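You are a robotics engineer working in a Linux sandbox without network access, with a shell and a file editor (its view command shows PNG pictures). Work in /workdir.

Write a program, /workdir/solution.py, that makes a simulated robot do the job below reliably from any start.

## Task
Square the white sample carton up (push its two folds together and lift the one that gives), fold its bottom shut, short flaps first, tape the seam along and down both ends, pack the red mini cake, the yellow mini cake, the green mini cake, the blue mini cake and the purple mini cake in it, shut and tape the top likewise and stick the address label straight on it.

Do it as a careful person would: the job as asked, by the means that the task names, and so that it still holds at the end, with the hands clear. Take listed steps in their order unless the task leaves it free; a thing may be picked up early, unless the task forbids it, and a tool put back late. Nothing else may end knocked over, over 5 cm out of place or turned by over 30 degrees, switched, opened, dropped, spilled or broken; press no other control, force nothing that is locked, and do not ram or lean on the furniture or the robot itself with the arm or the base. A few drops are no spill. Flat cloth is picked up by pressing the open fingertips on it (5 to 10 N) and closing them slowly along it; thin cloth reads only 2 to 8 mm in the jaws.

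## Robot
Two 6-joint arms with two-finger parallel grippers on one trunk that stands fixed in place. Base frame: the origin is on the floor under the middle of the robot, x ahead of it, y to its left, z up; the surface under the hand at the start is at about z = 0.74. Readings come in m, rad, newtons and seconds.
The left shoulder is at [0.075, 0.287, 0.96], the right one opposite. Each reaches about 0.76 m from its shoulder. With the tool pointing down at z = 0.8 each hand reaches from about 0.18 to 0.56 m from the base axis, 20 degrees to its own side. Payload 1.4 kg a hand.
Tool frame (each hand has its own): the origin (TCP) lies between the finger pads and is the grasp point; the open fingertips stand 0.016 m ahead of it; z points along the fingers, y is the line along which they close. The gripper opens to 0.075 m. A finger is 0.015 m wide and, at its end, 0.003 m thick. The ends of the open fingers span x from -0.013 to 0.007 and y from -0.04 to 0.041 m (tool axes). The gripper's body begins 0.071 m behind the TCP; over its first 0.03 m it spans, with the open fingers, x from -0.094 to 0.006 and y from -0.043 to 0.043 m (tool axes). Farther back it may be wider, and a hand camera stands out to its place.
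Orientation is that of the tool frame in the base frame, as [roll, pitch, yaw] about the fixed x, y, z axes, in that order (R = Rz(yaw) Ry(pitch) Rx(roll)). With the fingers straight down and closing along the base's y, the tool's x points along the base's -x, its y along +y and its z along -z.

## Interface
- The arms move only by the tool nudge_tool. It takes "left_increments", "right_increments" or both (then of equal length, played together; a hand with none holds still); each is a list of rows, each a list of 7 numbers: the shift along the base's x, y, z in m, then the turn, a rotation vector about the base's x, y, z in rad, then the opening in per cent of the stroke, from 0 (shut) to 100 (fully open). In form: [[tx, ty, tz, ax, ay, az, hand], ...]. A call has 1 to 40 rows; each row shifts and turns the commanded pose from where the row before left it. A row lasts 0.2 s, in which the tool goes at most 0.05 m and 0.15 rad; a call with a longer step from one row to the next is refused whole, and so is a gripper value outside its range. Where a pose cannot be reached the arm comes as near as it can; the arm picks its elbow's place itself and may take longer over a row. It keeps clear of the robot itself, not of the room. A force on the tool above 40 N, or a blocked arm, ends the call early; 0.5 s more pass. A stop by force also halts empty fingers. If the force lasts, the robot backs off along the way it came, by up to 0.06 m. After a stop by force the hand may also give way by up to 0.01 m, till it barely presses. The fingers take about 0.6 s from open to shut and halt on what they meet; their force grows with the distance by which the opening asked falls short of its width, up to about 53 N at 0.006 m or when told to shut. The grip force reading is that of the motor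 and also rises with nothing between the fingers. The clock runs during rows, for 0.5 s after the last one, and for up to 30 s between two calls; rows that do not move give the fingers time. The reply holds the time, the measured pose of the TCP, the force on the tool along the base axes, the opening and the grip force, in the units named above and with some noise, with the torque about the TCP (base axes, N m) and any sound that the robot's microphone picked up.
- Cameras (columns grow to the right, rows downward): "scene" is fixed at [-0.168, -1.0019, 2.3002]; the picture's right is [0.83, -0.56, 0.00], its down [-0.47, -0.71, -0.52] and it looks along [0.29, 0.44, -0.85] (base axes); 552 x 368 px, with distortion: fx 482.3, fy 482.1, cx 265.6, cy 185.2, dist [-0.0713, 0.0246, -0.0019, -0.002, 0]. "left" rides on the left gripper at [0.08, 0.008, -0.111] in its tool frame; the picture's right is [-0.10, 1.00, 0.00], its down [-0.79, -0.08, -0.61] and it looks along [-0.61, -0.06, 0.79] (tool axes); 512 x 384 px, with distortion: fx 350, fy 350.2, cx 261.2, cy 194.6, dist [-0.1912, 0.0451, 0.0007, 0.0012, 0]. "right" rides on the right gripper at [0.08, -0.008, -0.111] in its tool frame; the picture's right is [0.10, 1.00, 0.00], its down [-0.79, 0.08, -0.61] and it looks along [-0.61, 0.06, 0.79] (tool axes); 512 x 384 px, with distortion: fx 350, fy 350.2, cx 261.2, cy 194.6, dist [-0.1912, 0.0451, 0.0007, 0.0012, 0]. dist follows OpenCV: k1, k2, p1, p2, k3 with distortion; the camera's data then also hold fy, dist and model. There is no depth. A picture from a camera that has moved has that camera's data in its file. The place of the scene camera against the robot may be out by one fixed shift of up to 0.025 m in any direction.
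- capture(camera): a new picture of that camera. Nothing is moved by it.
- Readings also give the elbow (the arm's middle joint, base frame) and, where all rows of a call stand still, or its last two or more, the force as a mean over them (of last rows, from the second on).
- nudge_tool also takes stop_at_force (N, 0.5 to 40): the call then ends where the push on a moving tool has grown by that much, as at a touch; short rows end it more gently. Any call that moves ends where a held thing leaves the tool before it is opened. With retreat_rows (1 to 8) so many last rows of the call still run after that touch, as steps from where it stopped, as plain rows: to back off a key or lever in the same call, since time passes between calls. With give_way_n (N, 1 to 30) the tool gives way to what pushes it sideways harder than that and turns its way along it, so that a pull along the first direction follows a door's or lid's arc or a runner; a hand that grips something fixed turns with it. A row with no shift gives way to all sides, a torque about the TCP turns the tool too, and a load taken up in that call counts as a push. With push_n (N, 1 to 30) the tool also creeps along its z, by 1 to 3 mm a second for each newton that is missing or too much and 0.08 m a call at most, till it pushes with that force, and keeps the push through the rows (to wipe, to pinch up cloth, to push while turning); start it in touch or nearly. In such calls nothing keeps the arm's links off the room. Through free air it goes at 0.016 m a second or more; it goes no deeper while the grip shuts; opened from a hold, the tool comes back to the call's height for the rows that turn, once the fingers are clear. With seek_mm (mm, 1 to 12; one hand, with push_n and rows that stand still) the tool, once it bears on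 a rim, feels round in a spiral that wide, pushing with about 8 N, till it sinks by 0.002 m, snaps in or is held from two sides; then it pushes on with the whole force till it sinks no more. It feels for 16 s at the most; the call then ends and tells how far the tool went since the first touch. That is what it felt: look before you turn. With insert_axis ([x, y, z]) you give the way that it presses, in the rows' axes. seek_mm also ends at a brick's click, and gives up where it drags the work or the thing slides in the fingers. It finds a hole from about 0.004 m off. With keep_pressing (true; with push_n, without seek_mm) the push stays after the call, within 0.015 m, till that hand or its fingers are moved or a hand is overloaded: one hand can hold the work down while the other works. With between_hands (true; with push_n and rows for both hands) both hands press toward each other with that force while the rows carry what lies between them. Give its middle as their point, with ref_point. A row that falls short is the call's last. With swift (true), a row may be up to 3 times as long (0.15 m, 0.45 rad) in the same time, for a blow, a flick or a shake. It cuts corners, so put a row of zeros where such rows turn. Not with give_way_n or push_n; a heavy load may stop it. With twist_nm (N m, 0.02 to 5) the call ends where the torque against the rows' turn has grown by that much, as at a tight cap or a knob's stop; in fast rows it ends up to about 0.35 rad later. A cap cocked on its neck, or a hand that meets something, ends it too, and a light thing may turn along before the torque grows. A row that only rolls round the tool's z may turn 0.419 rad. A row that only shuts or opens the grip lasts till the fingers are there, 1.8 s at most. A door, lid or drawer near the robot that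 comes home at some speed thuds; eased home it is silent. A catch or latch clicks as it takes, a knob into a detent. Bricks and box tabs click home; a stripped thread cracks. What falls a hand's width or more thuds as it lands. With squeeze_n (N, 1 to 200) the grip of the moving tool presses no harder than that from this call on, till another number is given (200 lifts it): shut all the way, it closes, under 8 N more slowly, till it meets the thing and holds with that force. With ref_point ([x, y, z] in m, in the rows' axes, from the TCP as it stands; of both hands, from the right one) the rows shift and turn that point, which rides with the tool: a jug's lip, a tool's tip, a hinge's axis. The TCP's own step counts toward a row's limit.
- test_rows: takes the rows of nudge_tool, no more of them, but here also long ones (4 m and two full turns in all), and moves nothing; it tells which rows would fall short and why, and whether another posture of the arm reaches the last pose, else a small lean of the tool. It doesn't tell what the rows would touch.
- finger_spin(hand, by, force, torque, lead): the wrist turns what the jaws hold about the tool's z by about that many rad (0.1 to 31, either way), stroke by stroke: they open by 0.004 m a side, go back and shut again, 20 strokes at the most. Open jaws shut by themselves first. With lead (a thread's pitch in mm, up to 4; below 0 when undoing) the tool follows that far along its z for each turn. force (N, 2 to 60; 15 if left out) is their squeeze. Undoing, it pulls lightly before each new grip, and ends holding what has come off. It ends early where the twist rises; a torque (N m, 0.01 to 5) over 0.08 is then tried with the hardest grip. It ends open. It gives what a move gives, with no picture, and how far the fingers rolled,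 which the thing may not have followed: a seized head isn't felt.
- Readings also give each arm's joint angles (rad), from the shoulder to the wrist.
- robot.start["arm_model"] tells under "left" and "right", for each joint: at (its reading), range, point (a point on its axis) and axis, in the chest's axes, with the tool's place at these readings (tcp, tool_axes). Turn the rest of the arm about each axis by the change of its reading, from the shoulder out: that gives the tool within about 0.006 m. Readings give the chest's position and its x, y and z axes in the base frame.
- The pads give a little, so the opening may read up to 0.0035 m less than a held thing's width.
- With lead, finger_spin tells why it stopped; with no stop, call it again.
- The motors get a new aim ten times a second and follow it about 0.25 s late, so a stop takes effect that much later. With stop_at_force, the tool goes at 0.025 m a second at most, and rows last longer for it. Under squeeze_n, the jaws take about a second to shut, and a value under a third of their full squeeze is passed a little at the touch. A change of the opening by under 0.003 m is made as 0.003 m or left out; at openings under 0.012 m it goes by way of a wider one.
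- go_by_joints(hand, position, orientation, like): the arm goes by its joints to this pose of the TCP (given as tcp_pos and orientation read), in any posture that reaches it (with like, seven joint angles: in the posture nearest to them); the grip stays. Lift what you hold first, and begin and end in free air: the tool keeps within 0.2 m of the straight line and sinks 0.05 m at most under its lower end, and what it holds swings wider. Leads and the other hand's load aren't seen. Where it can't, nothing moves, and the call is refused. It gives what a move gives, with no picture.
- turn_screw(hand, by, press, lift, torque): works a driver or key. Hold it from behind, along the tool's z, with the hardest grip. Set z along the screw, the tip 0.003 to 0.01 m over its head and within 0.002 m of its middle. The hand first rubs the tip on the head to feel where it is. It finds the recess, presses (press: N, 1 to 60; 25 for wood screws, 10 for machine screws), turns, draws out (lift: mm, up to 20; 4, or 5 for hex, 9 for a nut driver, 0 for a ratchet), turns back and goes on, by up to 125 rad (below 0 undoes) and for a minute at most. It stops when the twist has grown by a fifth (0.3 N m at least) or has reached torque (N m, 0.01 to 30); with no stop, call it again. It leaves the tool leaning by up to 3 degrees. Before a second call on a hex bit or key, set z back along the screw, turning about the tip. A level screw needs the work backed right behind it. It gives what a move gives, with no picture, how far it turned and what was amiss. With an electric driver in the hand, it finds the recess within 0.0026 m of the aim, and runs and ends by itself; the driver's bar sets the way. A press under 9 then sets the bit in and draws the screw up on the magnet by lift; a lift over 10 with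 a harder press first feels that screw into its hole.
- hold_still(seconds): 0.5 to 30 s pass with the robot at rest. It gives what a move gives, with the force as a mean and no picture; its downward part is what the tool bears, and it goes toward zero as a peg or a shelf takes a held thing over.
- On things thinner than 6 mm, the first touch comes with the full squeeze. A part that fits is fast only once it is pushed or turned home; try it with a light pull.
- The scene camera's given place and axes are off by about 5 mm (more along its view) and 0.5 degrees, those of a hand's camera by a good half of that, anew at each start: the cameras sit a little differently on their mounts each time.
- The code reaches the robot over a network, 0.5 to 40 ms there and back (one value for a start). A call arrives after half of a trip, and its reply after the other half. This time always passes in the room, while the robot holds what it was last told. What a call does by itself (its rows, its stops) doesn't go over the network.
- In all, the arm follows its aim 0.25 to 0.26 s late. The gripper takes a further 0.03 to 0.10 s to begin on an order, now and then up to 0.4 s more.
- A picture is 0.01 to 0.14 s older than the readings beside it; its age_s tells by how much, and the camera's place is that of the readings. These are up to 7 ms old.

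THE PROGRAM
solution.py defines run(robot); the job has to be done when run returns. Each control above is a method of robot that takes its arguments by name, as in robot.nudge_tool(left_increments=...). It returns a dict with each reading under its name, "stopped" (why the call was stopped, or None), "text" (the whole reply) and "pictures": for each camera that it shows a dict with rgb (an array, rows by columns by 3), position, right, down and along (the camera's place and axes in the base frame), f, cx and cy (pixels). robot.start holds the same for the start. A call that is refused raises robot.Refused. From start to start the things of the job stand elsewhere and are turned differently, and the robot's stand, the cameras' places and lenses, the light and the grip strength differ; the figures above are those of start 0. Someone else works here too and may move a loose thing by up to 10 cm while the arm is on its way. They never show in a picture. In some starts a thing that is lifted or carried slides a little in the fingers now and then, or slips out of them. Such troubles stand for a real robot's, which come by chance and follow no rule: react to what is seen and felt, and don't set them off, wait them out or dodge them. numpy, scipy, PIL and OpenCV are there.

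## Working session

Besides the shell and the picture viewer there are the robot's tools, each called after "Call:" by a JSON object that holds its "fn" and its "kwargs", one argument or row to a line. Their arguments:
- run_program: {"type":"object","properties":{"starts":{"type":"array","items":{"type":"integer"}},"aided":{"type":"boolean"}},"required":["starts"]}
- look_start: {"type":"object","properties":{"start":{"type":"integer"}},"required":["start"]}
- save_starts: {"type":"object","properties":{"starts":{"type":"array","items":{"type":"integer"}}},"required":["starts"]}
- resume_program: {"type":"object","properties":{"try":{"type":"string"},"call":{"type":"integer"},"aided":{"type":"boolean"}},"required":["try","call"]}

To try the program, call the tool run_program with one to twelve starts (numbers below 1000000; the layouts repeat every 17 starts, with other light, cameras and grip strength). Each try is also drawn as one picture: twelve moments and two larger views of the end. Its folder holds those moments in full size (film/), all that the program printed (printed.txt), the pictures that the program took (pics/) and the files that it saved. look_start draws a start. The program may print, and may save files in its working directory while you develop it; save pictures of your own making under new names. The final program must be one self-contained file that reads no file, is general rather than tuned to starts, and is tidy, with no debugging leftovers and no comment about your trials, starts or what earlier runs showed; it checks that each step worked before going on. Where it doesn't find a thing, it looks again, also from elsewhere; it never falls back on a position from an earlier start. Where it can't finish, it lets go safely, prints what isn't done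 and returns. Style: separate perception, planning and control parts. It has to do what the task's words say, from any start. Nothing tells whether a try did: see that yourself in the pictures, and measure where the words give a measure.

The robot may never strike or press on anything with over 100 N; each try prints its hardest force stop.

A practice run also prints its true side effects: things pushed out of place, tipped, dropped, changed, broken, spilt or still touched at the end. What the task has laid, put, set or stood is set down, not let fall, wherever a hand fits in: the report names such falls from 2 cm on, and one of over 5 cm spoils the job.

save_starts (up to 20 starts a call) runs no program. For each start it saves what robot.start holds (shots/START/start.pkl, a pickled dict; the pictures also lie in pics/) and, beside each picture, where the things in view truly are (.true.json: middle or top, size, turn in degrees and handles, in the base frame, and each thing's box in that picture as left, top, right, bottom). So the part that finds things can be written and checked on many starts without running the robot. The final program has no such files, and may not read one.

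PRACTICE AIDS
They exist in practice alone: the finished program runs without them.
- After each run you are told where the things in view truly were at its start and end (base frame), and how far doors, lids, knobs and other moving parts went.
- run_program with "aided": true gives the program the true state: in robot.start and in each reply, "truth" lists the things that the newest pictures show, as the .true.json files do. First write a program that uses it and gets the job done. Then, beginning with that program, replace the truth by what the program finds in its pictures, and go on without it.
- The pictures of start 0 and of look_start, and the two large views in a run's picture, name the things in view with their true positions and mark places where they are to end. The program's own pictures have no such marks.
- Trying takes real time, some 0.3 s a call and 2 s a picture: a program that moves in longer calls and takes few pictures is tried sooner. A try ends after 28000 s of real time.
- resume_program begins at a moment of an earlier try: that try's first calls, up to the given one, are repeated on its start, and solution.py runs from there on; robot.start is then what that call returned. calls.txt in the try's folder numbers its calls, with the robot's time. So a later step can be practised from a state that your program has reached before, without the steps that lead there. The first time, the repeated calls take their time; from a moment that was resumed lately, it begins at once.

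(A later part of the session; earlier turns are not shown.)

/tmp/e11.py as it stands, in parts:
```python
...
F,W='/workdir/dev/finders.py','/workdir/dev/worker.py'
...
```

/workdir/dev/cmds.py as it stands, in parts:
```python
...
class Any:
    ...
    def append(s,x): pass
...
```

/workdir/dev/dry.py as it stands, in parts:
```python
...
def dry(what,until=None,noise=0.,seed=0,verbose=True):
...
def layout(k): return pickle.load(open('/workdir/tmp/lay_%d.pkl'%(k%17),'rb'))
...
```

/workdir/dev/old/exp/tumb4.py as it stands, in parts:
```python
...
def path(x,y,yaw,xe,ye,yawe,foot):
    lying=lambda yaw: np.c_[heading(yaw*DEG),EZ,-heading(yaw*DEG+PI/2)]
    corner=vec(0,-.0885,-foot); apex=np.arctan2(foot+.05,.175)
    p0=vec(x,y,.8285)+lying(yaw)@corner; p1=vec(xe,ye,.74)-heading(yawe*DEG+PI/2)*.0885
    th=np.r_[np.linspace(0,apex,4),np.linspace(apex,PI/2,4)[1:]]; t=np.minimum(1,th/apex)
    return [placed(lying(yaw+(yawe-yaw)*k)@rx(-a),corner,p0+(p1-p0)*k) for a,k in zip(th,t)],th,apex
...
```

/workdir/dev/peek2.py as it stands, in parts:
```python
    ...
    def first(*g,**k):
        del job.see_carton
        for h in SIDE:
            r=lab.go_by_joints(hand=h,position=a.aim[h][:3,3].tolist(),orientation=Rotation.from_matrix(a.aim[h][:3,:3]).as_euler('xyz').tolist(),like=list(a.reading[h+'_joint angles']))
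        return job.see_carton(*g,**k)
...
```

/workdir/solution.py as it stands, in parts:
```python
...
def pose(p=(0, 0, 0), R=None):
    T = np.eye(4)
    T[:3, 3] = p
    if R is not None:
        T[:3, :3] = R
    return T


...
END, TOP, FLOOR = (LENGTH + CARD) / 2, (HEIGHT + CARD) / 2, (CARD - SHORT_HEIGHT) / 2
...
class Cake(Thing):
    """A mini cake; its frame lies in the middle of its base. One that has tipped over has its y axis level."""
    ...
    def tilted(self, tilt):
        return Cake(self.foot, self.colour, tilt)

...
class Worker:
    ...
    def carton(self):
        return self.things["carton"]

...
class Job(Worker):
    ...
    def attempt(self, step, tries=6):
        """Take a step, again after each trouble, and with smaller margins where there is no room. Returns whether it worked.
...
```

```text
truly, at the start (base frame, m): white sample carton middle [0.473, -0.188, 0.742], turned -48.0 degrees; mini cake middle [0.328, 0.249, 0.76], turned -118.0 degrees; white sample carton inside top [0.44, -0.218, 0.828], turned -48.0 degrees; mini cake middle [0.347, 0.112, 0.76], turned -173.0 degrees; mini cake middle [0.371, -0.016, 0.76], turned -99.0 degrees; mini cake middle [0.434, 0.143, 0.76], turned -108.0 degrees; mini cake middle [0.534, 0.058, 0.76], turned 6.0 degrees; address label middle [0.604, 0.176, 0.815], turned -66.0 degrees; white sample carton left bottom flap middle [0.383, -0.222, 0.749], turned to 0.0 degrees (shut 90.0, open 0.0); white sample carton left wall middle [0.45, -0.162, 0.749], turned to 2.0 degrees (shut 90.0, open 0.0); white sample carton front bottom flap middle [0.403, -0.251, 0.742], turned to 0.0 degrees (shut 90.0, open 0.0); white sample carton left top flap middle [0.516, -0.101, 0.749], turned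 to 0.0 degrees (shut 90.0, open 0.0); white sample carton front top flap middle [0.543, -0.125, 0.742], turned to 0.0 degrees (shut 90.0, open 0.0); white sample carton back bottom flap middle [0.517, -0.377, 0.752], turned to 0.0 degrees (shut 90.0, open 0.0); white sample carton back wall middle [0.587, -0.314, 0.752], turned to 178.0 degrees (shut 90.0, open 0.0); white sample carton back top flap middle [0.657, -0.251, 0.752], turned to 0.0 degrees (shut 90.0, open 0.0)
truly, at the end (base frame, m): white sample carton middle [0.524, -0.169, 0.792], turned -52.0 degrees; address label middle [0.444, -0.21, 0.845], turned -142.0 degrees; white sample carton back top flap middle [0.421, -0.249, 0.843], turned to 90.2 degrees (shut 90.0, open 0.0); white sample carton back wall middle [0.387, -0.275, 0.792], turned to 90.1 degrees (shut 90.0, open 0.0); white sample carton right top flap middle [0.504, -0.284, 0.839], turned to 90.0 degrees (shut 90.0, open 0.0); white sample carton left top flap middle [0.408, -0.16, 0.839], turned to 90.0 degrees (shut 90.0, open 0.0); white sample carton front top flap middle [0.49, -0.195, 0.843], turned to 90.2 degrees (shut 90.0, open 0.0); white sample carton right wall middle [0.531, -0.318, 0.792], turned to 89.9 degrees (shut 90.0, open 0.0); white sample carton left wall middle [0.381, -0.126, 0.792], turned to 89.9 degrees (shut 90.0, open 0.0)
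truly, parts that move: white sample carton left bottom flap turns from 90 (shut) to 0 (open) degrees: 0 at the start, 0 to 103.1 on the way, 89.7 at the end; white sample carton left wall turns from 90 (shut) to 0 (open) degrees: 2 at the start, 2 to 135 on the way, 89.9 at the end; white sample carton front bottom flap turns from 90 (shut) to 0 (open) degrees: 0 at the start, -53.8 to 90.3 on the way, 90 at the end; white sample carton left top flap turns from 90 (shut) to 0 (open) degrees: 0 at the start, -0.8 to 104.4 on the way, 90 at the end; white sample carton front top flap turns from 90 (shut) to 0 (open) degrees: 0 at the start, -42 to 90.3 on the way, 90.2 at the end; white sample carton back bottom flap turns from 90 (shut) to 0 (open) degrees: 0 at the start, -51.4 to 90.3 on the way, 90 at the end; white sample carton back wall turns from 90 (shut) to 0 (open) degrees: 178 at the start, 45 to 178 on the way, 90.1 at the end; white sample carton back top flap turns from 90 (shut) to 0 (open) degrees: 0 at the start, -53.6 to 90.3 on the way, 90.2 at the end
The carton is packed, taped and labelled.

start 5046: the program ran to its end; ended at 1353 s after 767 calls; force stops 0; side effects: none; picture: runs/122_start5046/film.png
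truly, at the start (base frame, m): white sample carton middle [0.502, -0.12, 0.742], turned -71.0 degrees; mini cake middle [0.448, 0.067, 0.76], turned 42.0 degrees; white sample carton inside top [0.46, -0.134, 0.828], turned -71.0 degrees; mini cake middle [0.576, 0.317, 0.76], turned 179.0 degrees; mini cake middle [0.388, 0.172, 0.76], turned -175.0 degrees; mini cake middle [0.41, 0.265, 0.76], turned 33.0 degrees; mini cake middle [0.536, 0.11, 0.76], turned -46.0 degrees; address label middle [0.689, 0.163, 0.815], turned -47.0 degrees; white sample carton left bottom flap middle [0.406, -0.116, 0.749], turned to 0.0 degrees (shut 90.0, open 0.0); white sample carton front bottom flap middle [0.413, -0.15, 0.742], turned to 0.0 degrees (shut 90.0, open 0.0); white sample carton left wall middle [0.491, -0.087, 0.749], turned to 2.0 degrees (shut 90.0, open 0.0); white sample carton left top flap middle [0.576, -0.058, 0.749], turned to 0.0 degrees (shut 90.0, open 0.0); white sample carton back bottom flap middle [0.468, -0.311, 0.752], turned to 0.0 degrees (shut 90.0, open 0.0); white sample carton front top flap middle [0.591, -0.09, 0.742], turned to 0.0 degrees (shut 90.0, open 0.0); white sample carton back wall middle [0.557, -0.281, 0.752], turned to 178.0 degrees (shut 90.0, open 0.0)
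truly, at the end (base frame, m): white sample carton middle [0.53, -0.16, 0.792], turned -52.0 degrees; address label middle [0.453, -0.202, 0.845], turned -140.0 degrees; white sample carton back top flap middle [0.428, -0.242, 0.843], turned to 90.2 degrees (shut 90.0, open 0.0); white sample carton back wall middle [0.394, -0.269, 0.792], turned to 90.4 degrees (shut 90.0, open 0.0); white sample carton right top flap middle [0.511, -0.276, 0.839], turned to 90.0 degrees (shut 90.0, open 0.0); white sample carton left top flap middle [0.413, -0.153, 0.839], turned to 90.0 degrees (shut 90.0, open 0.0); white sample carton front top flap middle [0.496, -0.187, 0.843], turned to 90.3 degrees (shut 90.0, open 0.0); white sample carton right wall middle [0.538, -0.31, 0.792], turned to 89.6 degrees (shut 90.0, open 0.0)
truly, parts that move: white sample carton left bottom flap turns from 90 (shut) to 0 (open) degrees: 0 at the start, -0.3 to 103.7 on the way, 89.7 at the end; white sample carton front bottom flap turns from 90 (shut) to 0 (open) degrees: 0 at the start, -53.7 to 90.3 on the way, 90 at the end; white sample carton left wall turns from 90 (shut) to 0 (open) degrees: 2 at the start, 2 to 135 on the way, 89.6 at the end; white sample carton left top flap turns from 90 (shut) to 0 (open) degrees: 0 at the start, -1.6 to 103.9 on the way, 90 at the end; white sample carton back bottom flap turns from 90 (shut) to 0 (open) degrees: 0 at the start, -52.2 to 90.3 on the way, 90 at the end; white sample carton front top flap turns from 90 (shut) to 0 (open) degrees: 0 at the start, -43.4 to 90.3 on the way, 90.3 at the end; white sample carton back wall turns from 90 (shut) to 0 (open) degrees: 178 at the start, 45 to 178 on the way, 90.4 at the end; white sample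 carton back top flap turns from 90 (shut) to 0 (open) degrees: 0 at the start, -53.1 to 90.3 on the way, 90.2 at the end
The carton is packed, taped and labelled.

start 5047: the program ran to its end; ended at 1293 s after 723 calls; force stops 0; side effects: none; picture: runs/122_start5047/film.png
truly, at the start (base frame, m): mini cake middle [0.332, 0.266, 0.76], turned -66.0 degrees; white sample carton inside top [0.268, -0.191, 0.828], turned -97.0 degrees; mini cake middle [0.253, -0.013, 0.76], turned -125.0 degrees; mini cake middle [0.227, 0.13, 0.76], turned 151.0 degrees; mini cake middle [0.362, 0.134, 0.76], turned -94.0 degrees; mini cake middle [0.359, 0.034, 0.76], turned -30.0 degrees; address label middle [0.463, 0.167, 0.815], turned -81.0 degrees; white sample carton left wall middle [0.316, -0.162, 0.749], turned to 2.0 degrees (shut 90.0, open 0.0); white sample carton left top flap middle [0.406, -0.173, 0.749], turned to 0.0 degrees (shut 90.0, open 0.0); white sample carton front top flap middle [0.405, -0.208, 0.742], turned to 0.0 degrees (shut 90.0, open 0.0); white sample carton left bottom flap middle [0.227, -0.151, 0.749], turned to 0.0 degrees (shut 90.0, open 0.0); white sample carton front bottom flap middle [0.219, -0.185, 0.742], turned to 0.0 degrees (shut 90.0, open 0.0); white sample carton back wall middle [0.291, -0.365, 0.752], turned to 178.0 degrees (shut 90.0, open 0.0); white sample carton back top flap middle [0.385, -0.377, 0.752], turned to 0.0 degrees (shut 90.0, open 0.0); white sample carton back bottom flap middle [0.198, -0.354, 0.752], turned to 0.0 degrees (shut 90.0, open 0.0); leaflet middle [0.74, -0.194, 0.873], turned -89.0 degrees
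truly, at the end (base frame, m): white sample carton middle [0.515, -0.175, 0.792], turned -54.0 degrees; address label middle [0.436, -0.216, 0.845], turned -144.0 degrees; white sample carton back top flap middle [0.409, -0.251, 0.843], turned to 90.2 degrees (shut 90.0, open 0.0); white sample carton back wall middle [0.374, -0.276, 0.792], turned to 90.0 degrees (shut 90.0, open 0.0); white sample carton right top flap middle [0.49, -0.289, 0.839], turned to 90.0 degrees (shut 90.0, open 0.0); white sample carton left top flap middle [0.398, -0.162, 0.839], turned to 90.0 degrees (shut 90.0, open 0.0); white sample carton right wall middle [0.515, -0.325, 0.792], turned to 90.0 degrees (shut 90.0, open 0.0); white sample carton front top flap middle [0.48, -0.2, 0.843], turned to 90.2 degrees (shut 90.0, open 0.0); red tape gun middle [0.508, -0.542, 0.769], turned 1.0 degrees; label feeder middle [0.489, 0.171, 0.777], turned -81.0 degrees
truly, parts that move: white sample carton left wall turns from 90 (shut) to 0 (open) degrees: 2 at the start, 2 to 135 on the way, 90 at the end; white sample carton left top flap turns from 90 (shut) to 0 (open) degrees: 0 at the start, -1.4 to 100.9 on the way, 90 at the end; white sample carton front top flap turns from 90 (shut) to 0 (open) degrees: 0 at the start, -51.8 to 90.3 on the way, 90.2 at the end; white sample carton left bottom flap turns from 90 (shut) to 0 (open) degrees: 0 at the start, 0 to 103.1 on the way, 89.7 at the end; white sample carton front bottom flap turns from 90 (shut) to 0 (open) degrees: 0 at the start, -53.3 to 90.3 on the way, 90 at the end; white sample carton back wall turns from 90 (shut) to 0 (open) degrees: 178 at the start, 45 to 178 on the way, 90 at the end; white sample carton back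 top flap turns from 90 (shut) to 0 (open) degrees: 0 at the start, -52.1 to 90.3 on the way, 90.2 at the end; white sample carton back bottom flap turns from 90 (shut) to 0 (open) degrees: 0 at the start, -42.6 to 90.3 on the way, 90 at the end
The carton is packed, taped and labelled.

start 5048: the program ran to its end; ended at 1419 s after 776 calls; force stops 0; side effects: none; picture: runs/122_start5048/film.png
truly, at the start (base frame, m): white sample carton middle [0.49, -0.29, 0.742], turned -87.0 degrees; mini cake middle [0.456, 0.11, 0.76], turned -114.0 degrees; white sample carton inside top [0.446, -0.292, 0.828], turned -87.0 degrees; mini cake middle [0.398, -0.107, 0.76], turned -101.0 degrees; mini cake middle [0.483, 0.245, 0.76], turned -121.0 degrees; mini cake middle [0.393, 0.022, 0.76], turned -87.0 degrees; mini cake middle [0.512, -0.111, 0.76], turned 98.0 degrees; address label middle [0.589, 0.03, 0.815], turned -69.0 degrees; white sample carton left bottom flap middle [0.398, -0.26, 0.749], turned to 0.0 degrees (shut 90.0, open 0.0); white sample carton front bottom flap middle [0.396, -0.295, 0.742], turned to 0.0 degrees (shut 90.0, open 0.0); white sample carton left wall middle [0.488, -0.255, 0.749], turned to 2.0 degrees (shut 90.0, open 0.0); white sample carton back bottom flap middle [0.407, -0.465, 0.752], turned to 0.0 degrees (shut 90.0, open 0.0); white sample carton left top flap middle [0.578, -0.249, 0.749], turned to 0.0 degrees (shut 90.0, open 0.0); white sample carton front top flap middle [0.584, -0.284, 0.742], turned to 0.0 degrees (shut 90.0, open 0.0); white sample carton right bottom flap middle [0.413, -0.5, 0.745], turned to -0.0 degrees (shut 90.0, open 0.0); white sample carton back wall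 middle [0.5, -0.459, 0.752], turned to 178.0 degrees (shut 90.0, open 0.0)
truly, at the end (base frame, m): white sample carton middle [0.524, -0.174, 0.792], turned -54.0 degrees; address label middle [0.447, -0.211, 0.845], turned -143.0 degrees; white sample carton back top flap middle [0.418, -0.25, 0.843], turned to 90.2 degrees (shut 90.0, open 0.0); white sample carton back wall middle [0.383, -0.275, 0.792], turned to 90.1 degrees (shut 90.0, open 0.0); white sample carton right top flap middle [0.499, -0.288, 0.839], turned to 90.0 degrees (shut 90.0, open 0.0); white sample carton left top flap middle [0.408, -0.16, 0.839], turned to 90.0 degrees (shut 90.0, open 0.0); white sample carton right wall middle [0.524, -0.324, 0.792], turned to 89.9 degrees (shut 90.0, open 0.0); white sample carton front top flap middle [0.489, -0.199, 0.843], turned to 90.2 degrees (shut 90.0, open 0.0)
truly, parts that move: white sample carton left bottom flap turns from 90 (shut) to 0 (open) degrees: 0 at the start, 0 to 97.4 on the way, 89.7 at the end; white sample carton front bottom flap turns from 90 (shut) to 0 (open) degrees: 0 at the start, -52.6 to 90.3 on the way, 90 at the end; white sample carton left wall turns from 90 (shut) to 0 (open) degrees: 2 at the start, 2 to 134.1 on the way, 89.9 at the end; white sample carton back bottom flap turns from 90 (shut) to 0 (open) degrees: 0 at the start, -42.9 to 90.3 on the way, 90 at the end; white sample carton left top flap turns from 90 (shut) to 0 (open) degrees: 0 at the start, 0 to 99 on the way, 90 at the end; white sample carton front top flap turns from 90 (shut) to 0 (open) degrees: 0 at the start, -52.8 to 90.3 on the way, 90.2 at the end; white sample carton right bottom flap turns from 90 (shut) to 0 (open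) degrees: -0 at the start, -0.1 to 151.6 on the way, 89.7 at the end; white sample carton back wall turns from 90 (shut) to 0 (open) degrees: 178 at the start, 45.9 to 178 on the way, 90.1 at the end
The carton is packed, taped and labelled.

start 5049: the program ran to its end; ended at 1256 s after 696 calls; force stops 0; side effects: none; picture: runs/122_start5049/film.png
truly, at the start (base frame, m): white sample carton middle [0.352, -0.234, 0.742], turned -110.0 degrees; mini cake middle [0.302, 0.277, 0.76], turned -38.0 degrees; white sample carton inside top [0.311, -0.218, 0.828], turned -110.0 degrees; mini cake middle [0.262, 0.041, 0.76], turned -45.0 degrees; mini cake middle [0.376, -0.052, 0.76], turned 84.0 degrees; mini cake middle [0.437, 0.163, 0.76], turned -39.0 degrees; mini cake middle [0.333, 0.132, 0.76], turned -127.0 degrees; address label middle [0.555, -0.042, 0.815], turned -113.0 degrees; white sample carton left bottom flap middle [0.28, -0.17, 0.749], turned to 0.0 degrees (shut 90.0, open 0.0); white sample carton front bottom flap middle [0.264, -0.201, 0.742], turned to 0.0 degrees (shut 90.0, open 0.0); white sample carton left wall middle [0.365, -0.201, 0.749], turned to 2.0 degrees (shut 90.0, open 0.0); white sample carton left top flap middle [0.449, -0.232, 0.749], turned to 0.0 degrees (shut 90.0, open 0.0); white sample carton front top flap middle [0.44, -0.267, 0.742], turned to 0.0 degrees (shut 90.0, open 0.0); white sample carton back bottom flap middle [0.205, -0.36, 0.752], turned to 0.0 degrees (shut 90.0, open 0.0); white sample carton back wall middle [0.293, -0.393, 0.752], turned to 178.0 degrees (shut 90.0, open 0.0); label feeder middle [0.579, -0.052, 0.777], turned -113.0 degrees
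truly, at the end (base frame, m): white sample carton middle [0.505, -0.164, 0.792], turned -56.0 degrees; address label middle [0.427, -0.197, 0.845], turned -144.0 degrees; white sample carton back top flap middle [0.396, -0.237, 0.843], turned to 90.2 degrees (shut 90.0, open 0.0); white sample carton back wall middle [0.36, -0.261, 0.792], turned to 90.2 degrees (shut 90.0, open 0.0); white sample carton right top flap middle [0.476, -0.278, 0.839], turned to 90.0 degrees (shut 90.0, open 0.0); red tape gun middle [0.398, -0.651, 0.769], turned 3.0 degrees; white sample carton right wall middle [0.5, -0.314, 0.792], turned to 89.8 degrees (shut 90.0, open 0.0); white sample carton left top flap middle [0.389, -0.147, 0.839], turned to 90.0 degrees (shut 90.0, open 0.0); white sample carton front top flap middle [0.469, -0.188, 0.843], turned to 90.3 degrees (shut 90.0, open 0.0)
truly, parts that move: white sample carton left bottom flap turns from 90 (shut) to 0 (open) degrees: 0 at the start, -0.3 to 99.4 on the way, 89.7 at the end; white sample carton front bottom flap turns from 90 (shut) to 0 (open) degrees: 0 at the start, -52.5 to 90.3 on the way, 90 at the end; white sample carton left wall turns from 90 (shut) to 0 (open) degrees: 2 at the start, 2 to 135 on the way, 89.8 at the end; white sample carton left top flap turns from 90 (shut) to 0 (open) degrees: 0 at the start, -2 to 101.2 on the way, 90 at the end; white sample carton front top flap turns from 90 (shut) to 0 (open) degrees: 0 at the start, -52 to 90.3 on the way, 90.3 at the end; white sample carton back bottom flap turns from 90 (shut) to 0 (open) degrees: 0 at the start, -42.8 to 90.3 on the way, 90 at the end; white sample carton back wall turns from 90 (shut) to 0 (open) degrees: 178 at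 the start, 45 to 178 on the way, 90.2 at the end; white sample carton right wall turns from 90 (shut) to 0 (open) degrees: 2 at the start, 2 to 135 on the way, 89.8 at the end
The carton is packed, taped and labelled.

start 5050: the program ran to its end; ended at 1443 s after 799 calls; force stops 0; side effects: none; picture: runs/122_start5050/film.png
truly, at the start (base frame, m): white sample carton middle [0.523, -0.15, 0.742], turned -87.0 degrees; mini cake middle [0.572, 0.283, 0.76], turned 4.0 degrees; white sample carton inside top [0.479, -0.153, 0.828], turned -87.0 degrees; mini cake middle [0.436, 0.159, 0.76], turned -23.0 degrees; mini cake middle [0.446, 0.062, 0.76], turned -95.0 degrees; mini cake middle [0.595, 0.198, 0.76], turned -27.0 degrees; mini cake middle [0.588, 0.034, 0.76], turned -5.0 degrees; address label middle [0.712, 0.004, 0.815], turned -69.0 degrees; white sample carton left bottom flap middle [0.431, -0.12, 0.749], turned to 0.0 degrees (shut 90.0, open 0.0); white sample carton front bottom flap middle [0.429, -0.156, 0.742], turned to 0.0 degrees (shut 90.0, open 0.0); white sample carton left wall middle [0.521, -0.115, 0.749], turned to 2.0 degrees (shut 90.0, open 0.0); white sample carton back bottom flap middle [0.439, -0.325, 0.752], turned to 0.0 degrees (shut 90.0, open 0.0); white sample carton left top flap middle [0.611, -0.11, 0.749], turned to 0.0 degrees (shut 90.0, open 0.0); white sample carton back wall middle [0.532, -0.32, 0.752], turned to 178.0 degrees (shut 90.0, open 0.0); white sample carton front top flap middle [0.617, -0.145, 0.742], turned to 0.0 degrees (shut 90.0, open 0.0); white sample carton back top flap middle [0.626, -0.315, 0.752], turned to 0.0 degrees (shut 90.0, open 0.0)
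truly, at the end (base frame, m): white sample carton middle [0.519, -0.17, 0.792], turned -53.0 degrees; address label middle [0.439, -0.211, 0.845], turned -141.0 degrees; white sample carton back top flap middle [0.415, -0.249, 0.843], turned to 90.2 degrees (shut 90.0, open 0.0); white sample carton back wall middle [0.381, -0.275, 0.792], turned to 90.5 degrees (shut 90.0, open 0.0); white sample carton right top flap middle [0.497, -0.286, 0.839], turned to 90.0 degrees (shut 90.0, open 0.0); white sample carton left top flap middle [0.403, -0.159, 0.839], turned to 90.0 degrees (shut 90.0, open 0.0); white sample carton right wall middle [0.523, -0.32, 0.792], turned to 89.5 degrees (shut 90.0, open 0.0); white sample carton front top flap middle [0.485, -0.196, 0.843], turned to 90.2 degrees (shut 90.0, open 0.0)
truly, parts that move: white sample carton left bottom flap turns from 90 (shut) to 0 (open) degrees: 0 at the start, -0.7 to 104.6 on the way, 89.7 at the end; white sample carton front bottom flap turns from 90 (shut) to 0 (open) degrees: 0 at the start, -53.4 to 90.3 on the way, 90 at the end; white sample carton left wall turns from 90 (shut) to 0 (open) degrees: 2 at the start, 2 to 135 on the way, 89.5 at the end; white sample carton back bottom flap turns from 90 (shut) to 0 (open) degrees: 0 at the start, -52.3 to 90.3 on the way, 90 at the end; white sample carton left top flap turns from 90 (shut) to 0 (open) degrees: 0 at the start, 0 to 104.7 on the way, 90 at the end; white sample carton back wall turns from 90 (shut) to 0 (open) degrees: 178 at the start, 45 to 178 on the way, 90.5 at the end; white sample carton front top flap turns from 90 (shut) to 0 (open) degrees: 0 at the start, -43.5 to 90.3 on the way, 90.2 at the end; white sample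 carton back top flap turns from 90 (shut) to 0 (open) degrees: 0 at the start, -53.1 to 90.3 on the way, 90.2 at the end
The carton is packed, taped and labelled.
```

```bash
cd /workdir/dev; ./py proof.py 122 /workdir/tmp/p1.png 5032 5039 5041 5042 5043 5044; ./py proof.py 122 /workdir/tmp/p2.png 5045 5046 5047 5048 5049 5050; cd ..; cmp solution.py runs/122_start5050/solution.py && echo "solution.py is the tested file"; grep -n "^import\|^from" solution.py; grep -nE "open\(|pickle|truth|imwrite|np\.(save|load)|TODO|debug|trial|start [0-9]" solution.py | head; grep -n "print(" solution.py; grep -n -A1 "^# ====" solution.py | grep -v "====\|^--" | grep "# "
```

```text
5032 2 [333, 727]
5039 2 [358, 774]
5041 2 [356, 721]
5042 2 [356, 725]
5043 2 [374, 747]
5044 2 [429, 839]
5045 2 [371, 771]
5046 2 [345, 744]
5047 2 [344, 701]
5048 2 [378, 756]
5049 2 [333, 697]
5050 2 [343, 778]
solution.py is the tested file
6:import contextlib
7:import copy
8:import functools
9:import itertools
10:import re
12:import cv2
13:import numpy as np
14:from scipy.sparse import coo_matrix
15:from scipy.sparse.csgraph import connected_components
16:from scipy.spatial.transform import Rotation
3167:                print("Trouble: %s." % trouble)
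3172:                print("Trouble in drawing back: %s." % trouble)
3182:    print("Not done: %s." % "; ".join(left_to_do) if left_to_do else "The carton is packed, taped and labelled.")
19-# Geometry and arm kinematics
279-# Shapes, and the things that are made of them
621-# Perception: pictures and self-calibration
825-# Perception: finding the things
1211-# Planning: clearances and paths
1332-# Planning: choosing among poses
1447-# Planning: the motions of each step
1449-PADS_DOWN = ATTITUDES[(ATTITUDES[:, 2, 2] < -0.55) & (ATTITUDES[:, 2, 0] < 0.6)]  # at other leans the smooth finger touches first
2008-# Control: moving the arms
2300-# Control: looking at the things and handling the loose ones
2640-# Control: the steps of the job
```

View /workdir/tmp/p1.png

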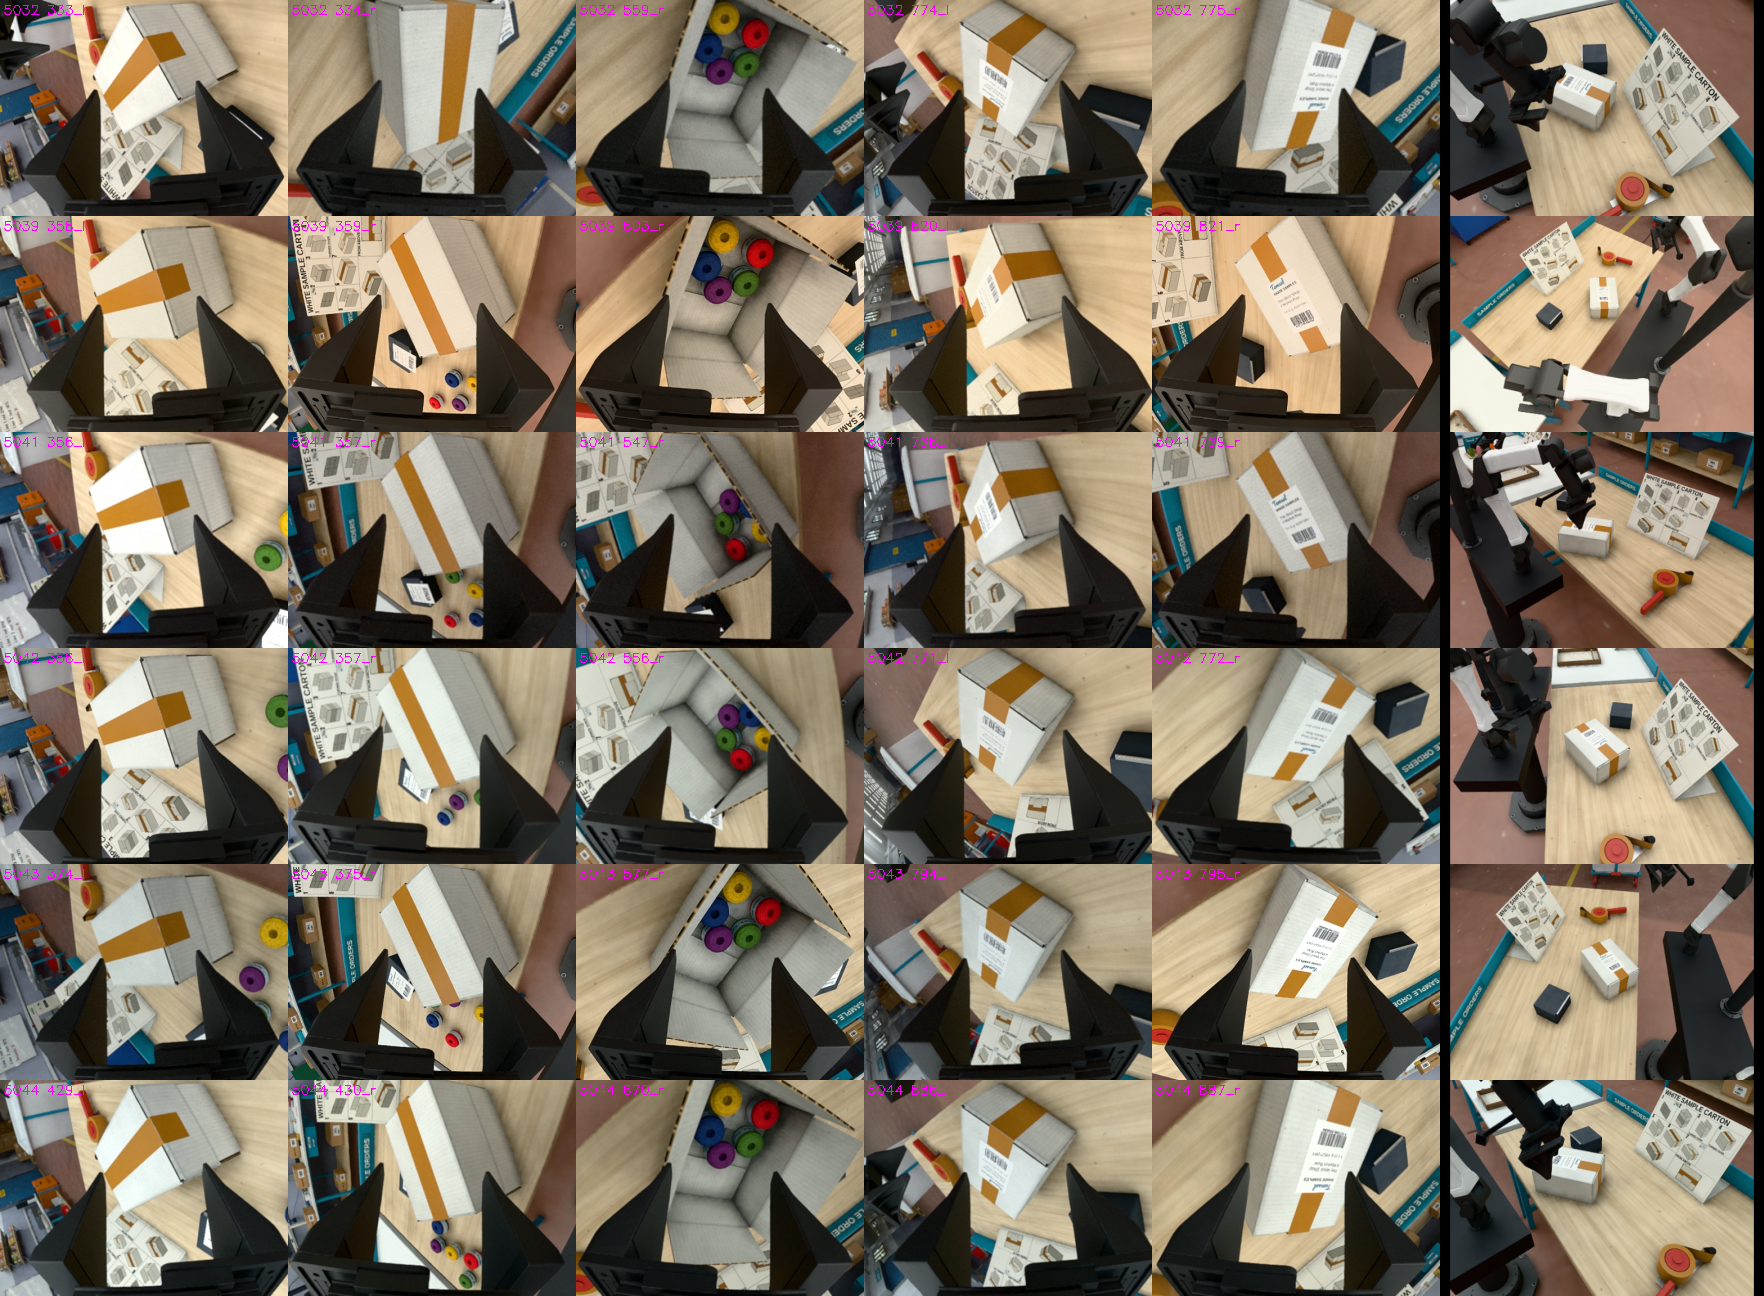

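View /workdir/tmp/p2.png

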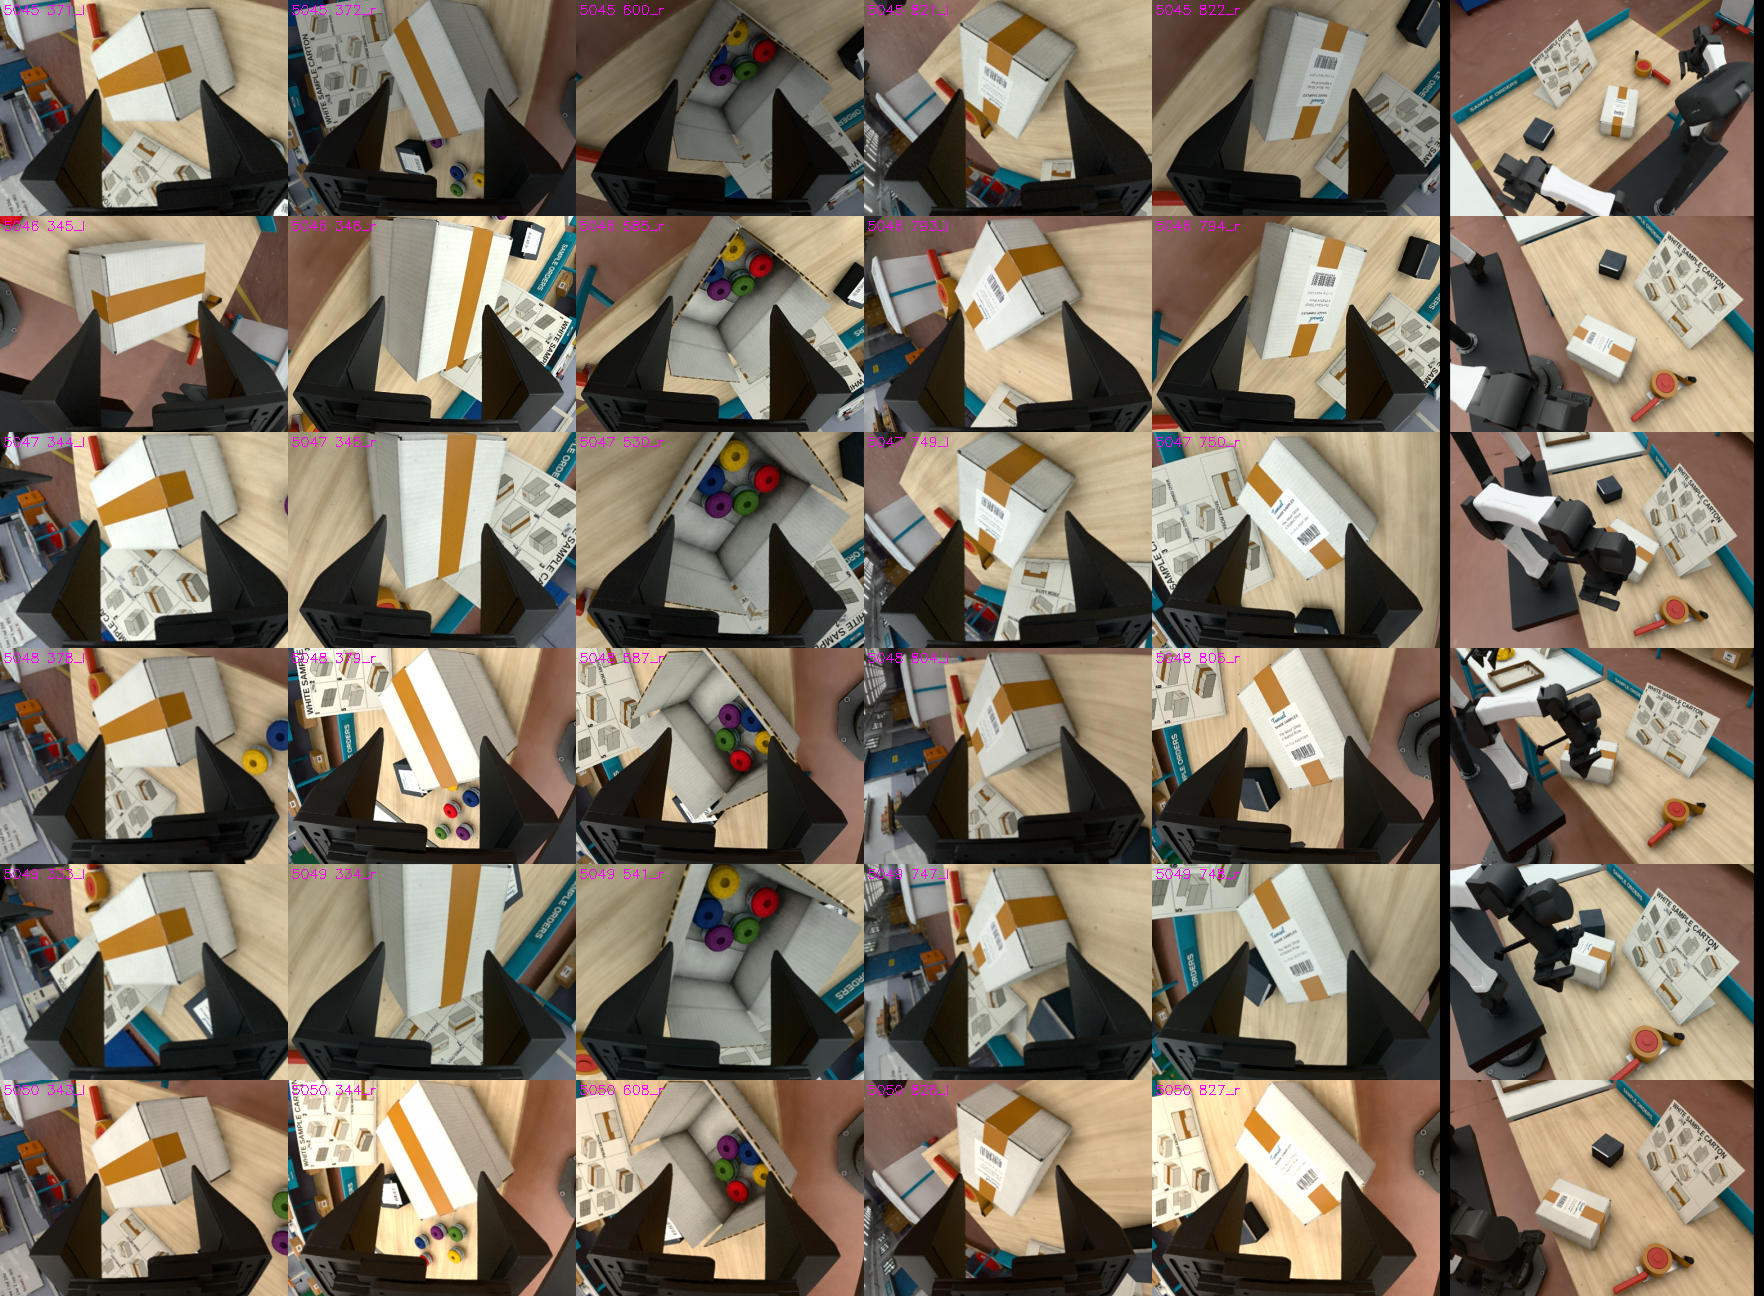

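```bash
cd /workdir/dev; ./py - <<'E'
import glob,cv2,numpy as np,os
ims=[]
def add(f,s):
    im=cv2.resize(cv2.imread(f),(256,192),interpolation=cv2.INTER_AREA); cv2.putText(im,s+' '+os.path.basename(f)[:5],(3,14),0,.45,(255,0,255),1); ims.append(im)
for d in sorted(glob.glob('/workdir/runs/122_*')):
    P=sorted(glob.glob(d+'/pics/*.png')); n=[int(os.path.basename(p).split('_')[0]) for p in P]
    for k in [k for k in range(1,len(P)) if n[k]-n[k-1]>45]:
        add(next(p for p in P[k+2:] if 'right' in p),d[-4:])
P=sorted(glob.glob('/workdir/runs/122_start5041/pics/*right.png')); k=[i for i,p in enumerate(P) if '547_' in p][0]
for p in P[k-3:k+1]: add(p,'5041')
cv2.imwrite('/workdir/tmp/a.png',np.vstack([np.hstack(ims[k:k+7]) for k in range(0,28,7)]))
E
cd ..; wc -l runs/118_start5007/solution.py runs/119_start395/solution.py; head -40 runs/118_start5007/solution.py; echo ----; head -50 runs/119_start395/solution.py; echo ----; cat runs/118_start5007/printed.txt | cut -c1-200 | head -20; head -3 runs/118_start5007/calls.txt; tail -1 runs/118_start5007/calls.txt; cat dev/go.sh
```

```text
  4 runs/118_start5007/solution.py
  4 runs/119_start395/solution.py
  8 total
import sys
sys.path.insert(0,'/workdir/dev')
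import fall
def run(robot): fall.run(robot)
----
import sys
sys.path.insert(0,'/workdir/dev')
import fall2
def run(robot): fall2.run(robot)
----
True []
1 2.4 s nudge_tool
2 3.7 s go_by_joints
3 4.7 s hold_still
571 1037.8 s capture
#!/bin/bash
# go.sh [checkpoint-glob] [until]: write the dev stub
ck=None; [ -n "$1" ] && [ "$1" != - ] && ck="'$(ls /workdir/runs/$1 | tail -1)'"
un=None; [ -n "$2" ] && un="'$2'"
printf "import sys\nsys.path.insert(0,'/workdir/dev')\nimport drive\ndef run(robot): drive.run(robot,$ck,$un,${3:-5})\n" > /workdir/solution.py; tail -1 /workdir/solution.py
```

View /workdir/tmp/a.png

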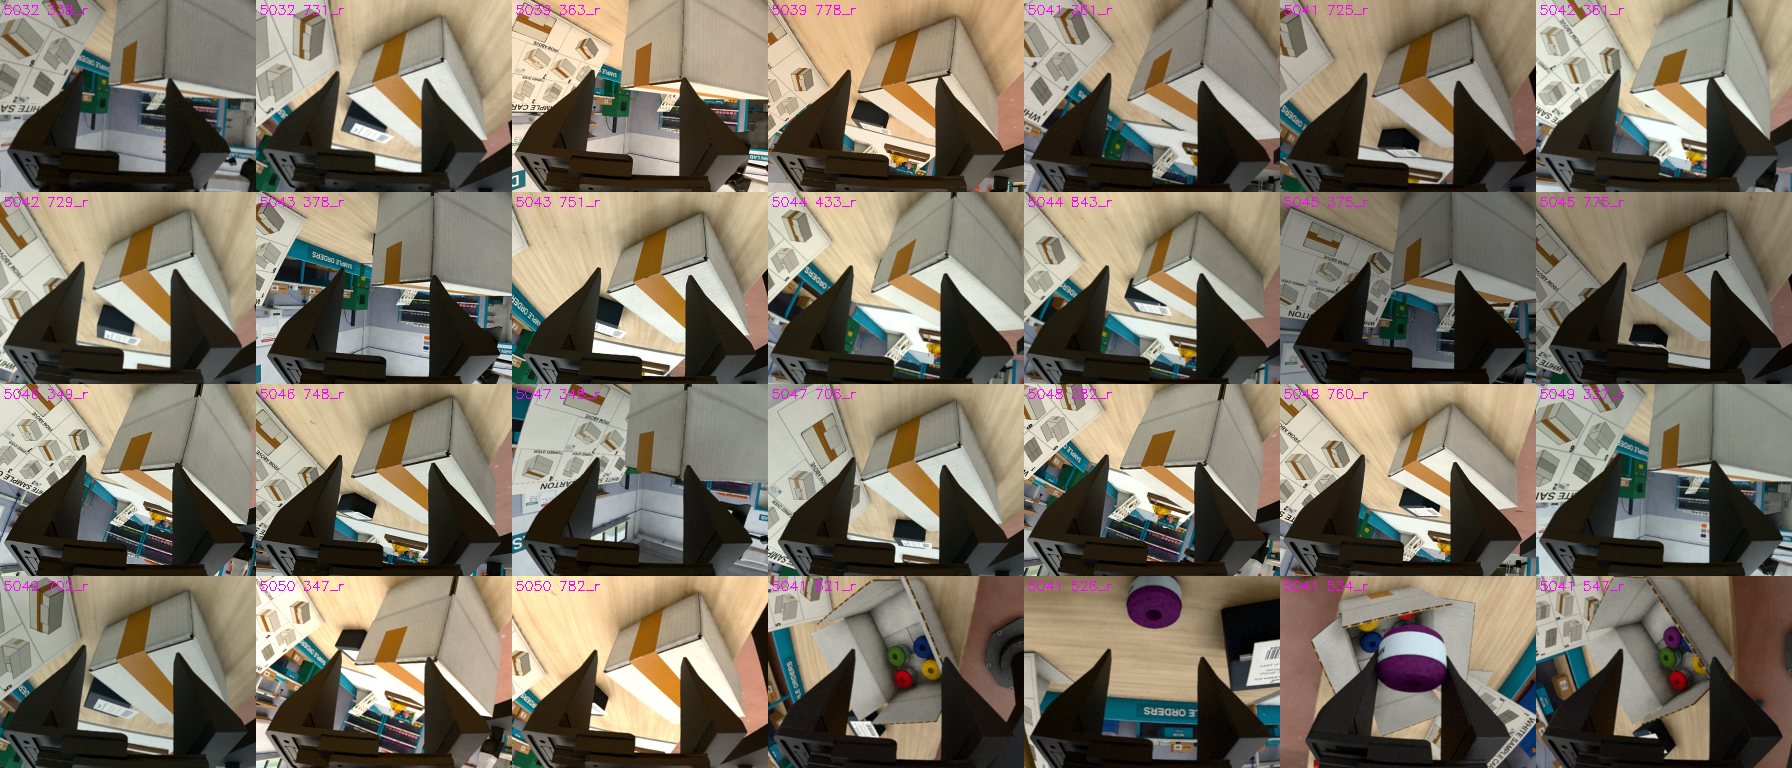

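```bash
cd /workdir
stat -c '%y %n' runs/11[1-8]_start5007/printed.txt | cut -c12-19,36-; cat dev/fall.py; head -40 dev/fall2.py | cut -c1-200
```

```text
23:42:42 runs/111_start5007/printed.txt
00:05:11 runs/112_start5007/printed.txt
00:12:50 runs/113_start5007/printed.txt
00:18:28 runs/114_start5007/printed.txt
00:29:23 runs/115_start5007/printed.txt
00:35:39 runs/116_start5007/printed.txt
00:46:27 runs/117_start5007/printed.txt
01:01:00 runs/118_start5007/printed.txt
from drive import *
class FallJob(DevJob):
    def still_there(s,name,hand,*a):
        try: return super().still_there(name,hand,*a)
        finally:
            x=s.things.get(name)
            if name in COLOURS and x:
                t=min(s.arms.robot.cakes,key=lambda t:norm(t['centre']-x.middle)); log('  TILT',x.tilt,'true',t.get('tilt'),'at',x.middle,'err',1000*(x.middle-t['centre']))
    def put_down(s,hand,T=None):
        c=s.loads[hand][1]; log('PUT',s.arms.robot.n,hand,c.middle,getattr(c,'tilt',0)); super().put_down(hand,T)
def cakes(job):
    job.look_inside()
    log('CAKES',[(tf(inv(job.carton.T),t['centre']).round(3).tolist(),t.get('tilt')) for t in job.arms.robot.cakes],job.flaws)
def borrow(robot,ck):
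    robot.start.setdefault('arm_model',pickle.load(open('/workdir/shots/3/start.pkl','rb'))['arm_model'])
    lab=Lab(robot); lab.n=100; job=FallJob(lab); d=pickle.load(open(ck,'rb'))
    job.arms.adopt(d['arms']['model']); job.palettes=d['job']['palettes']
    job.things.update({k:Cake(t.T,k) if k in COLOURS else t for k,t in d['arms']['things'].items()})
    return job
def run(robot):
    job=borrow(robot,'/workdir/runs/114_start5007/ck_055_blue.pkl'); job.stage=7; job.packed=set(COLOURS[:3]); job.limit=3
    job.recover()
    try: print(job.attempt(functools.partial(job.pack,'blue')),job.flaws); cakes(job)
    except Stop: pass
from fall import *
import drive
class DropJob(FallJob):
    lifts=0
    def lift_cake(s,hand,name,grip,height):
        super().lift_cake(hand,name,grip,height); a=s.arms
        if height>.1: return
        s.lifts+=1
        if s.lifts in (1,4,8):
            T=a.aimed(hand)
            if s.lifts>1:
                C=[raised(T,.02)@pose(R=ry(x*DEG)) for x in (70,-70,55,-55,40,-40)]; m=a.merits(hand,C)
                if (m>.05).any(): a.go(hand,C[int(np.argmax(m>.05))])
            log('FORCED DROP',a.robot.n,hand,name); a.grip(hand,STROKE,4); a.grip(hand,0,6)
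            raise Failure('forced drop')
def run(robot):
    drive.DevJob=DropJob; drive.run(robot,None,'purple',8)
```

```bash
cd /workdir/dev; cat > x33.py <<'E'
"""dry test of the fallen-cake logic: a lost cake that stands, lies on its side or upside down"""
from dry import *
k=int(sys.argv[1]); job,out,t=dry(layout(k),'red',0,k,False)
for name,tilt in (('yellow',0),('green',90),('blue',180)):
    real=job.things.pop(name).tilted(tilt); first=[real]; looks=[]
    W.spot_cake=lambda c,*a: Cake(real.foot,c.colour,90)
    def fc(c,ev):
        c=first.pop() if first else c; looks.append(c.tilt); return c
    W.find_cake=fc
    print(k,name,tilt,job.attempt(functools.partial(job.pack,name)),'looks',looks,sorted(job.packed),job.flaws,flush=True)
E
(timeout 200 ./py x33.py 3 2>&1 | tail -8 | cut -c1-200) & (timeout 200 ./py x33.py 0 2>&1 | tail -8 | cut -c1-200); wait; cmp ../solution.py ../runs/122_start5050/solution.py && echo "solution.py is the tested file"
```

```text
Trouble: list index out of range.
Trouble: list index out of range.
Trouble: list index out of range.
3 green 90 True looks [] ['red'] {'pack the green cake without letting it fall', 'stand the fallen yellow cake on its spot', 'pack the yellow cake without letting it fall', 'stand the fallen green cak
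Trouble: list index out of range.
Trouble: list index out of range.
Trouble: list index out of range.
3 blue 180 True looks [] ['red'] {'pack the green cake without letting it fall', 'pack the blue cake without letting it fall', 'stand the fallen blue cake on its spot', 'pack the yellow cake without l
Trouble: list index out of range.
Trouble: list index out of range.
Trouble: list index out of range.
0 green 90 True looks [] ['red'] {'stand the fallen green cake on its spot', 'pack the yellow cake without letting it fall', 'stand the fallen yellow cake on its spot', 'pack the green cake without le
Trouble: list index out of range.
Trouble: list index out of range.
Trouble: list index out of range.
0 blue 180 True looks [] ['red'] {'pack the yellow cake without letting it fall', 'pack the green cake without letting it fall', 'pack the blue cake without letting it fall', 'stand the fallen blue ca
solution.py is the tested file
```

```bash
cd /workdir/dev; cat > x33.py <<'E'
"""dry test of the fallen-cake logic: a lost cake that stands, lies on its side or upside down, or lies in the carton"""
from dry import *
k=int(sys.argv[1]); job,out,t=dry(layout(k),'red',0,k,False)
inner=job.look_inside; job.look_inside=lambda *a: inner(*a) or [None]
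for name,tilt in (('yellow',0),('green',90),('blue',180),('purple',180)):
    real=job.things.pop(name).tilted(tilt)
    if name=='purple': real=Cake(job.carton.T@pose((0.06,0,FLOOR)),name,tilt)
    first=[real]; looks=[]
    J.holds=lambda carton,colour,ev: colour in job.packed or colour=='purple'
    W.spot_cake=lambda c,*a: Cake(real.foot,c.colour,90)
    def fc(c,ev):
        c=first.pop() if first else c; looks.append(c.tilt); return c
    W.find_cake=fc
    print(k,name,tilt,job.attempt(functools.partial(job.pack,name)),'looks',looks,sorted(job.packed),job.flaws,flush=True)
E
(timeout 240 ./py x33.py 3 > /tmp/a3 2>&1) & (timeout 240 ./py x33.py 0 > /tmp/a0 2>&1); wait; tail -n 12 /tmp/a3 /tmp/a0 | cut -c1-220; cmp ../solution.py ../runs/122_start5050/solution.py && echo "solution.py is the tested file"
```

```text
==> /tmp/a3 <==
3 yellow 0 True looks [0, 0] ['red', 'yellow'] set()
3 green 90 True looks [90, (90.0), (0.0)] ['green', 'red', 'yellow'] set()
3 blue 180 True looks [180, 180, (-90.0), (0.0)] ['blue', 'green', 'red', 'yellow'] set()
3 purple 180 True looks [180, (-180.0), (90.0), (0.0)] ['blue', 'green', 'purple', 'red', 'yellow'] {'pack the purple cake without letting it fall'}

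==> /tmp/a0 <==
0 yellow 0 True looks [0, 0] ['red', 'yellow'] set()
0 green 90 True looks [90, (0.0)] ['green', 'red', 'yellow'] set()
0 blue 180 True looks [180, 180, (-90.0), (0.0)] ['blue', 'green', 'red', 'yellow'] set()
0 purple 180 True looks [180, (-180.0), (-90.0), (0.0)] ['blue', 'green', 'purple', 'red', 'yellow'] {'pack the purple cake without letting it fall'}
solution.py is the tested file
```

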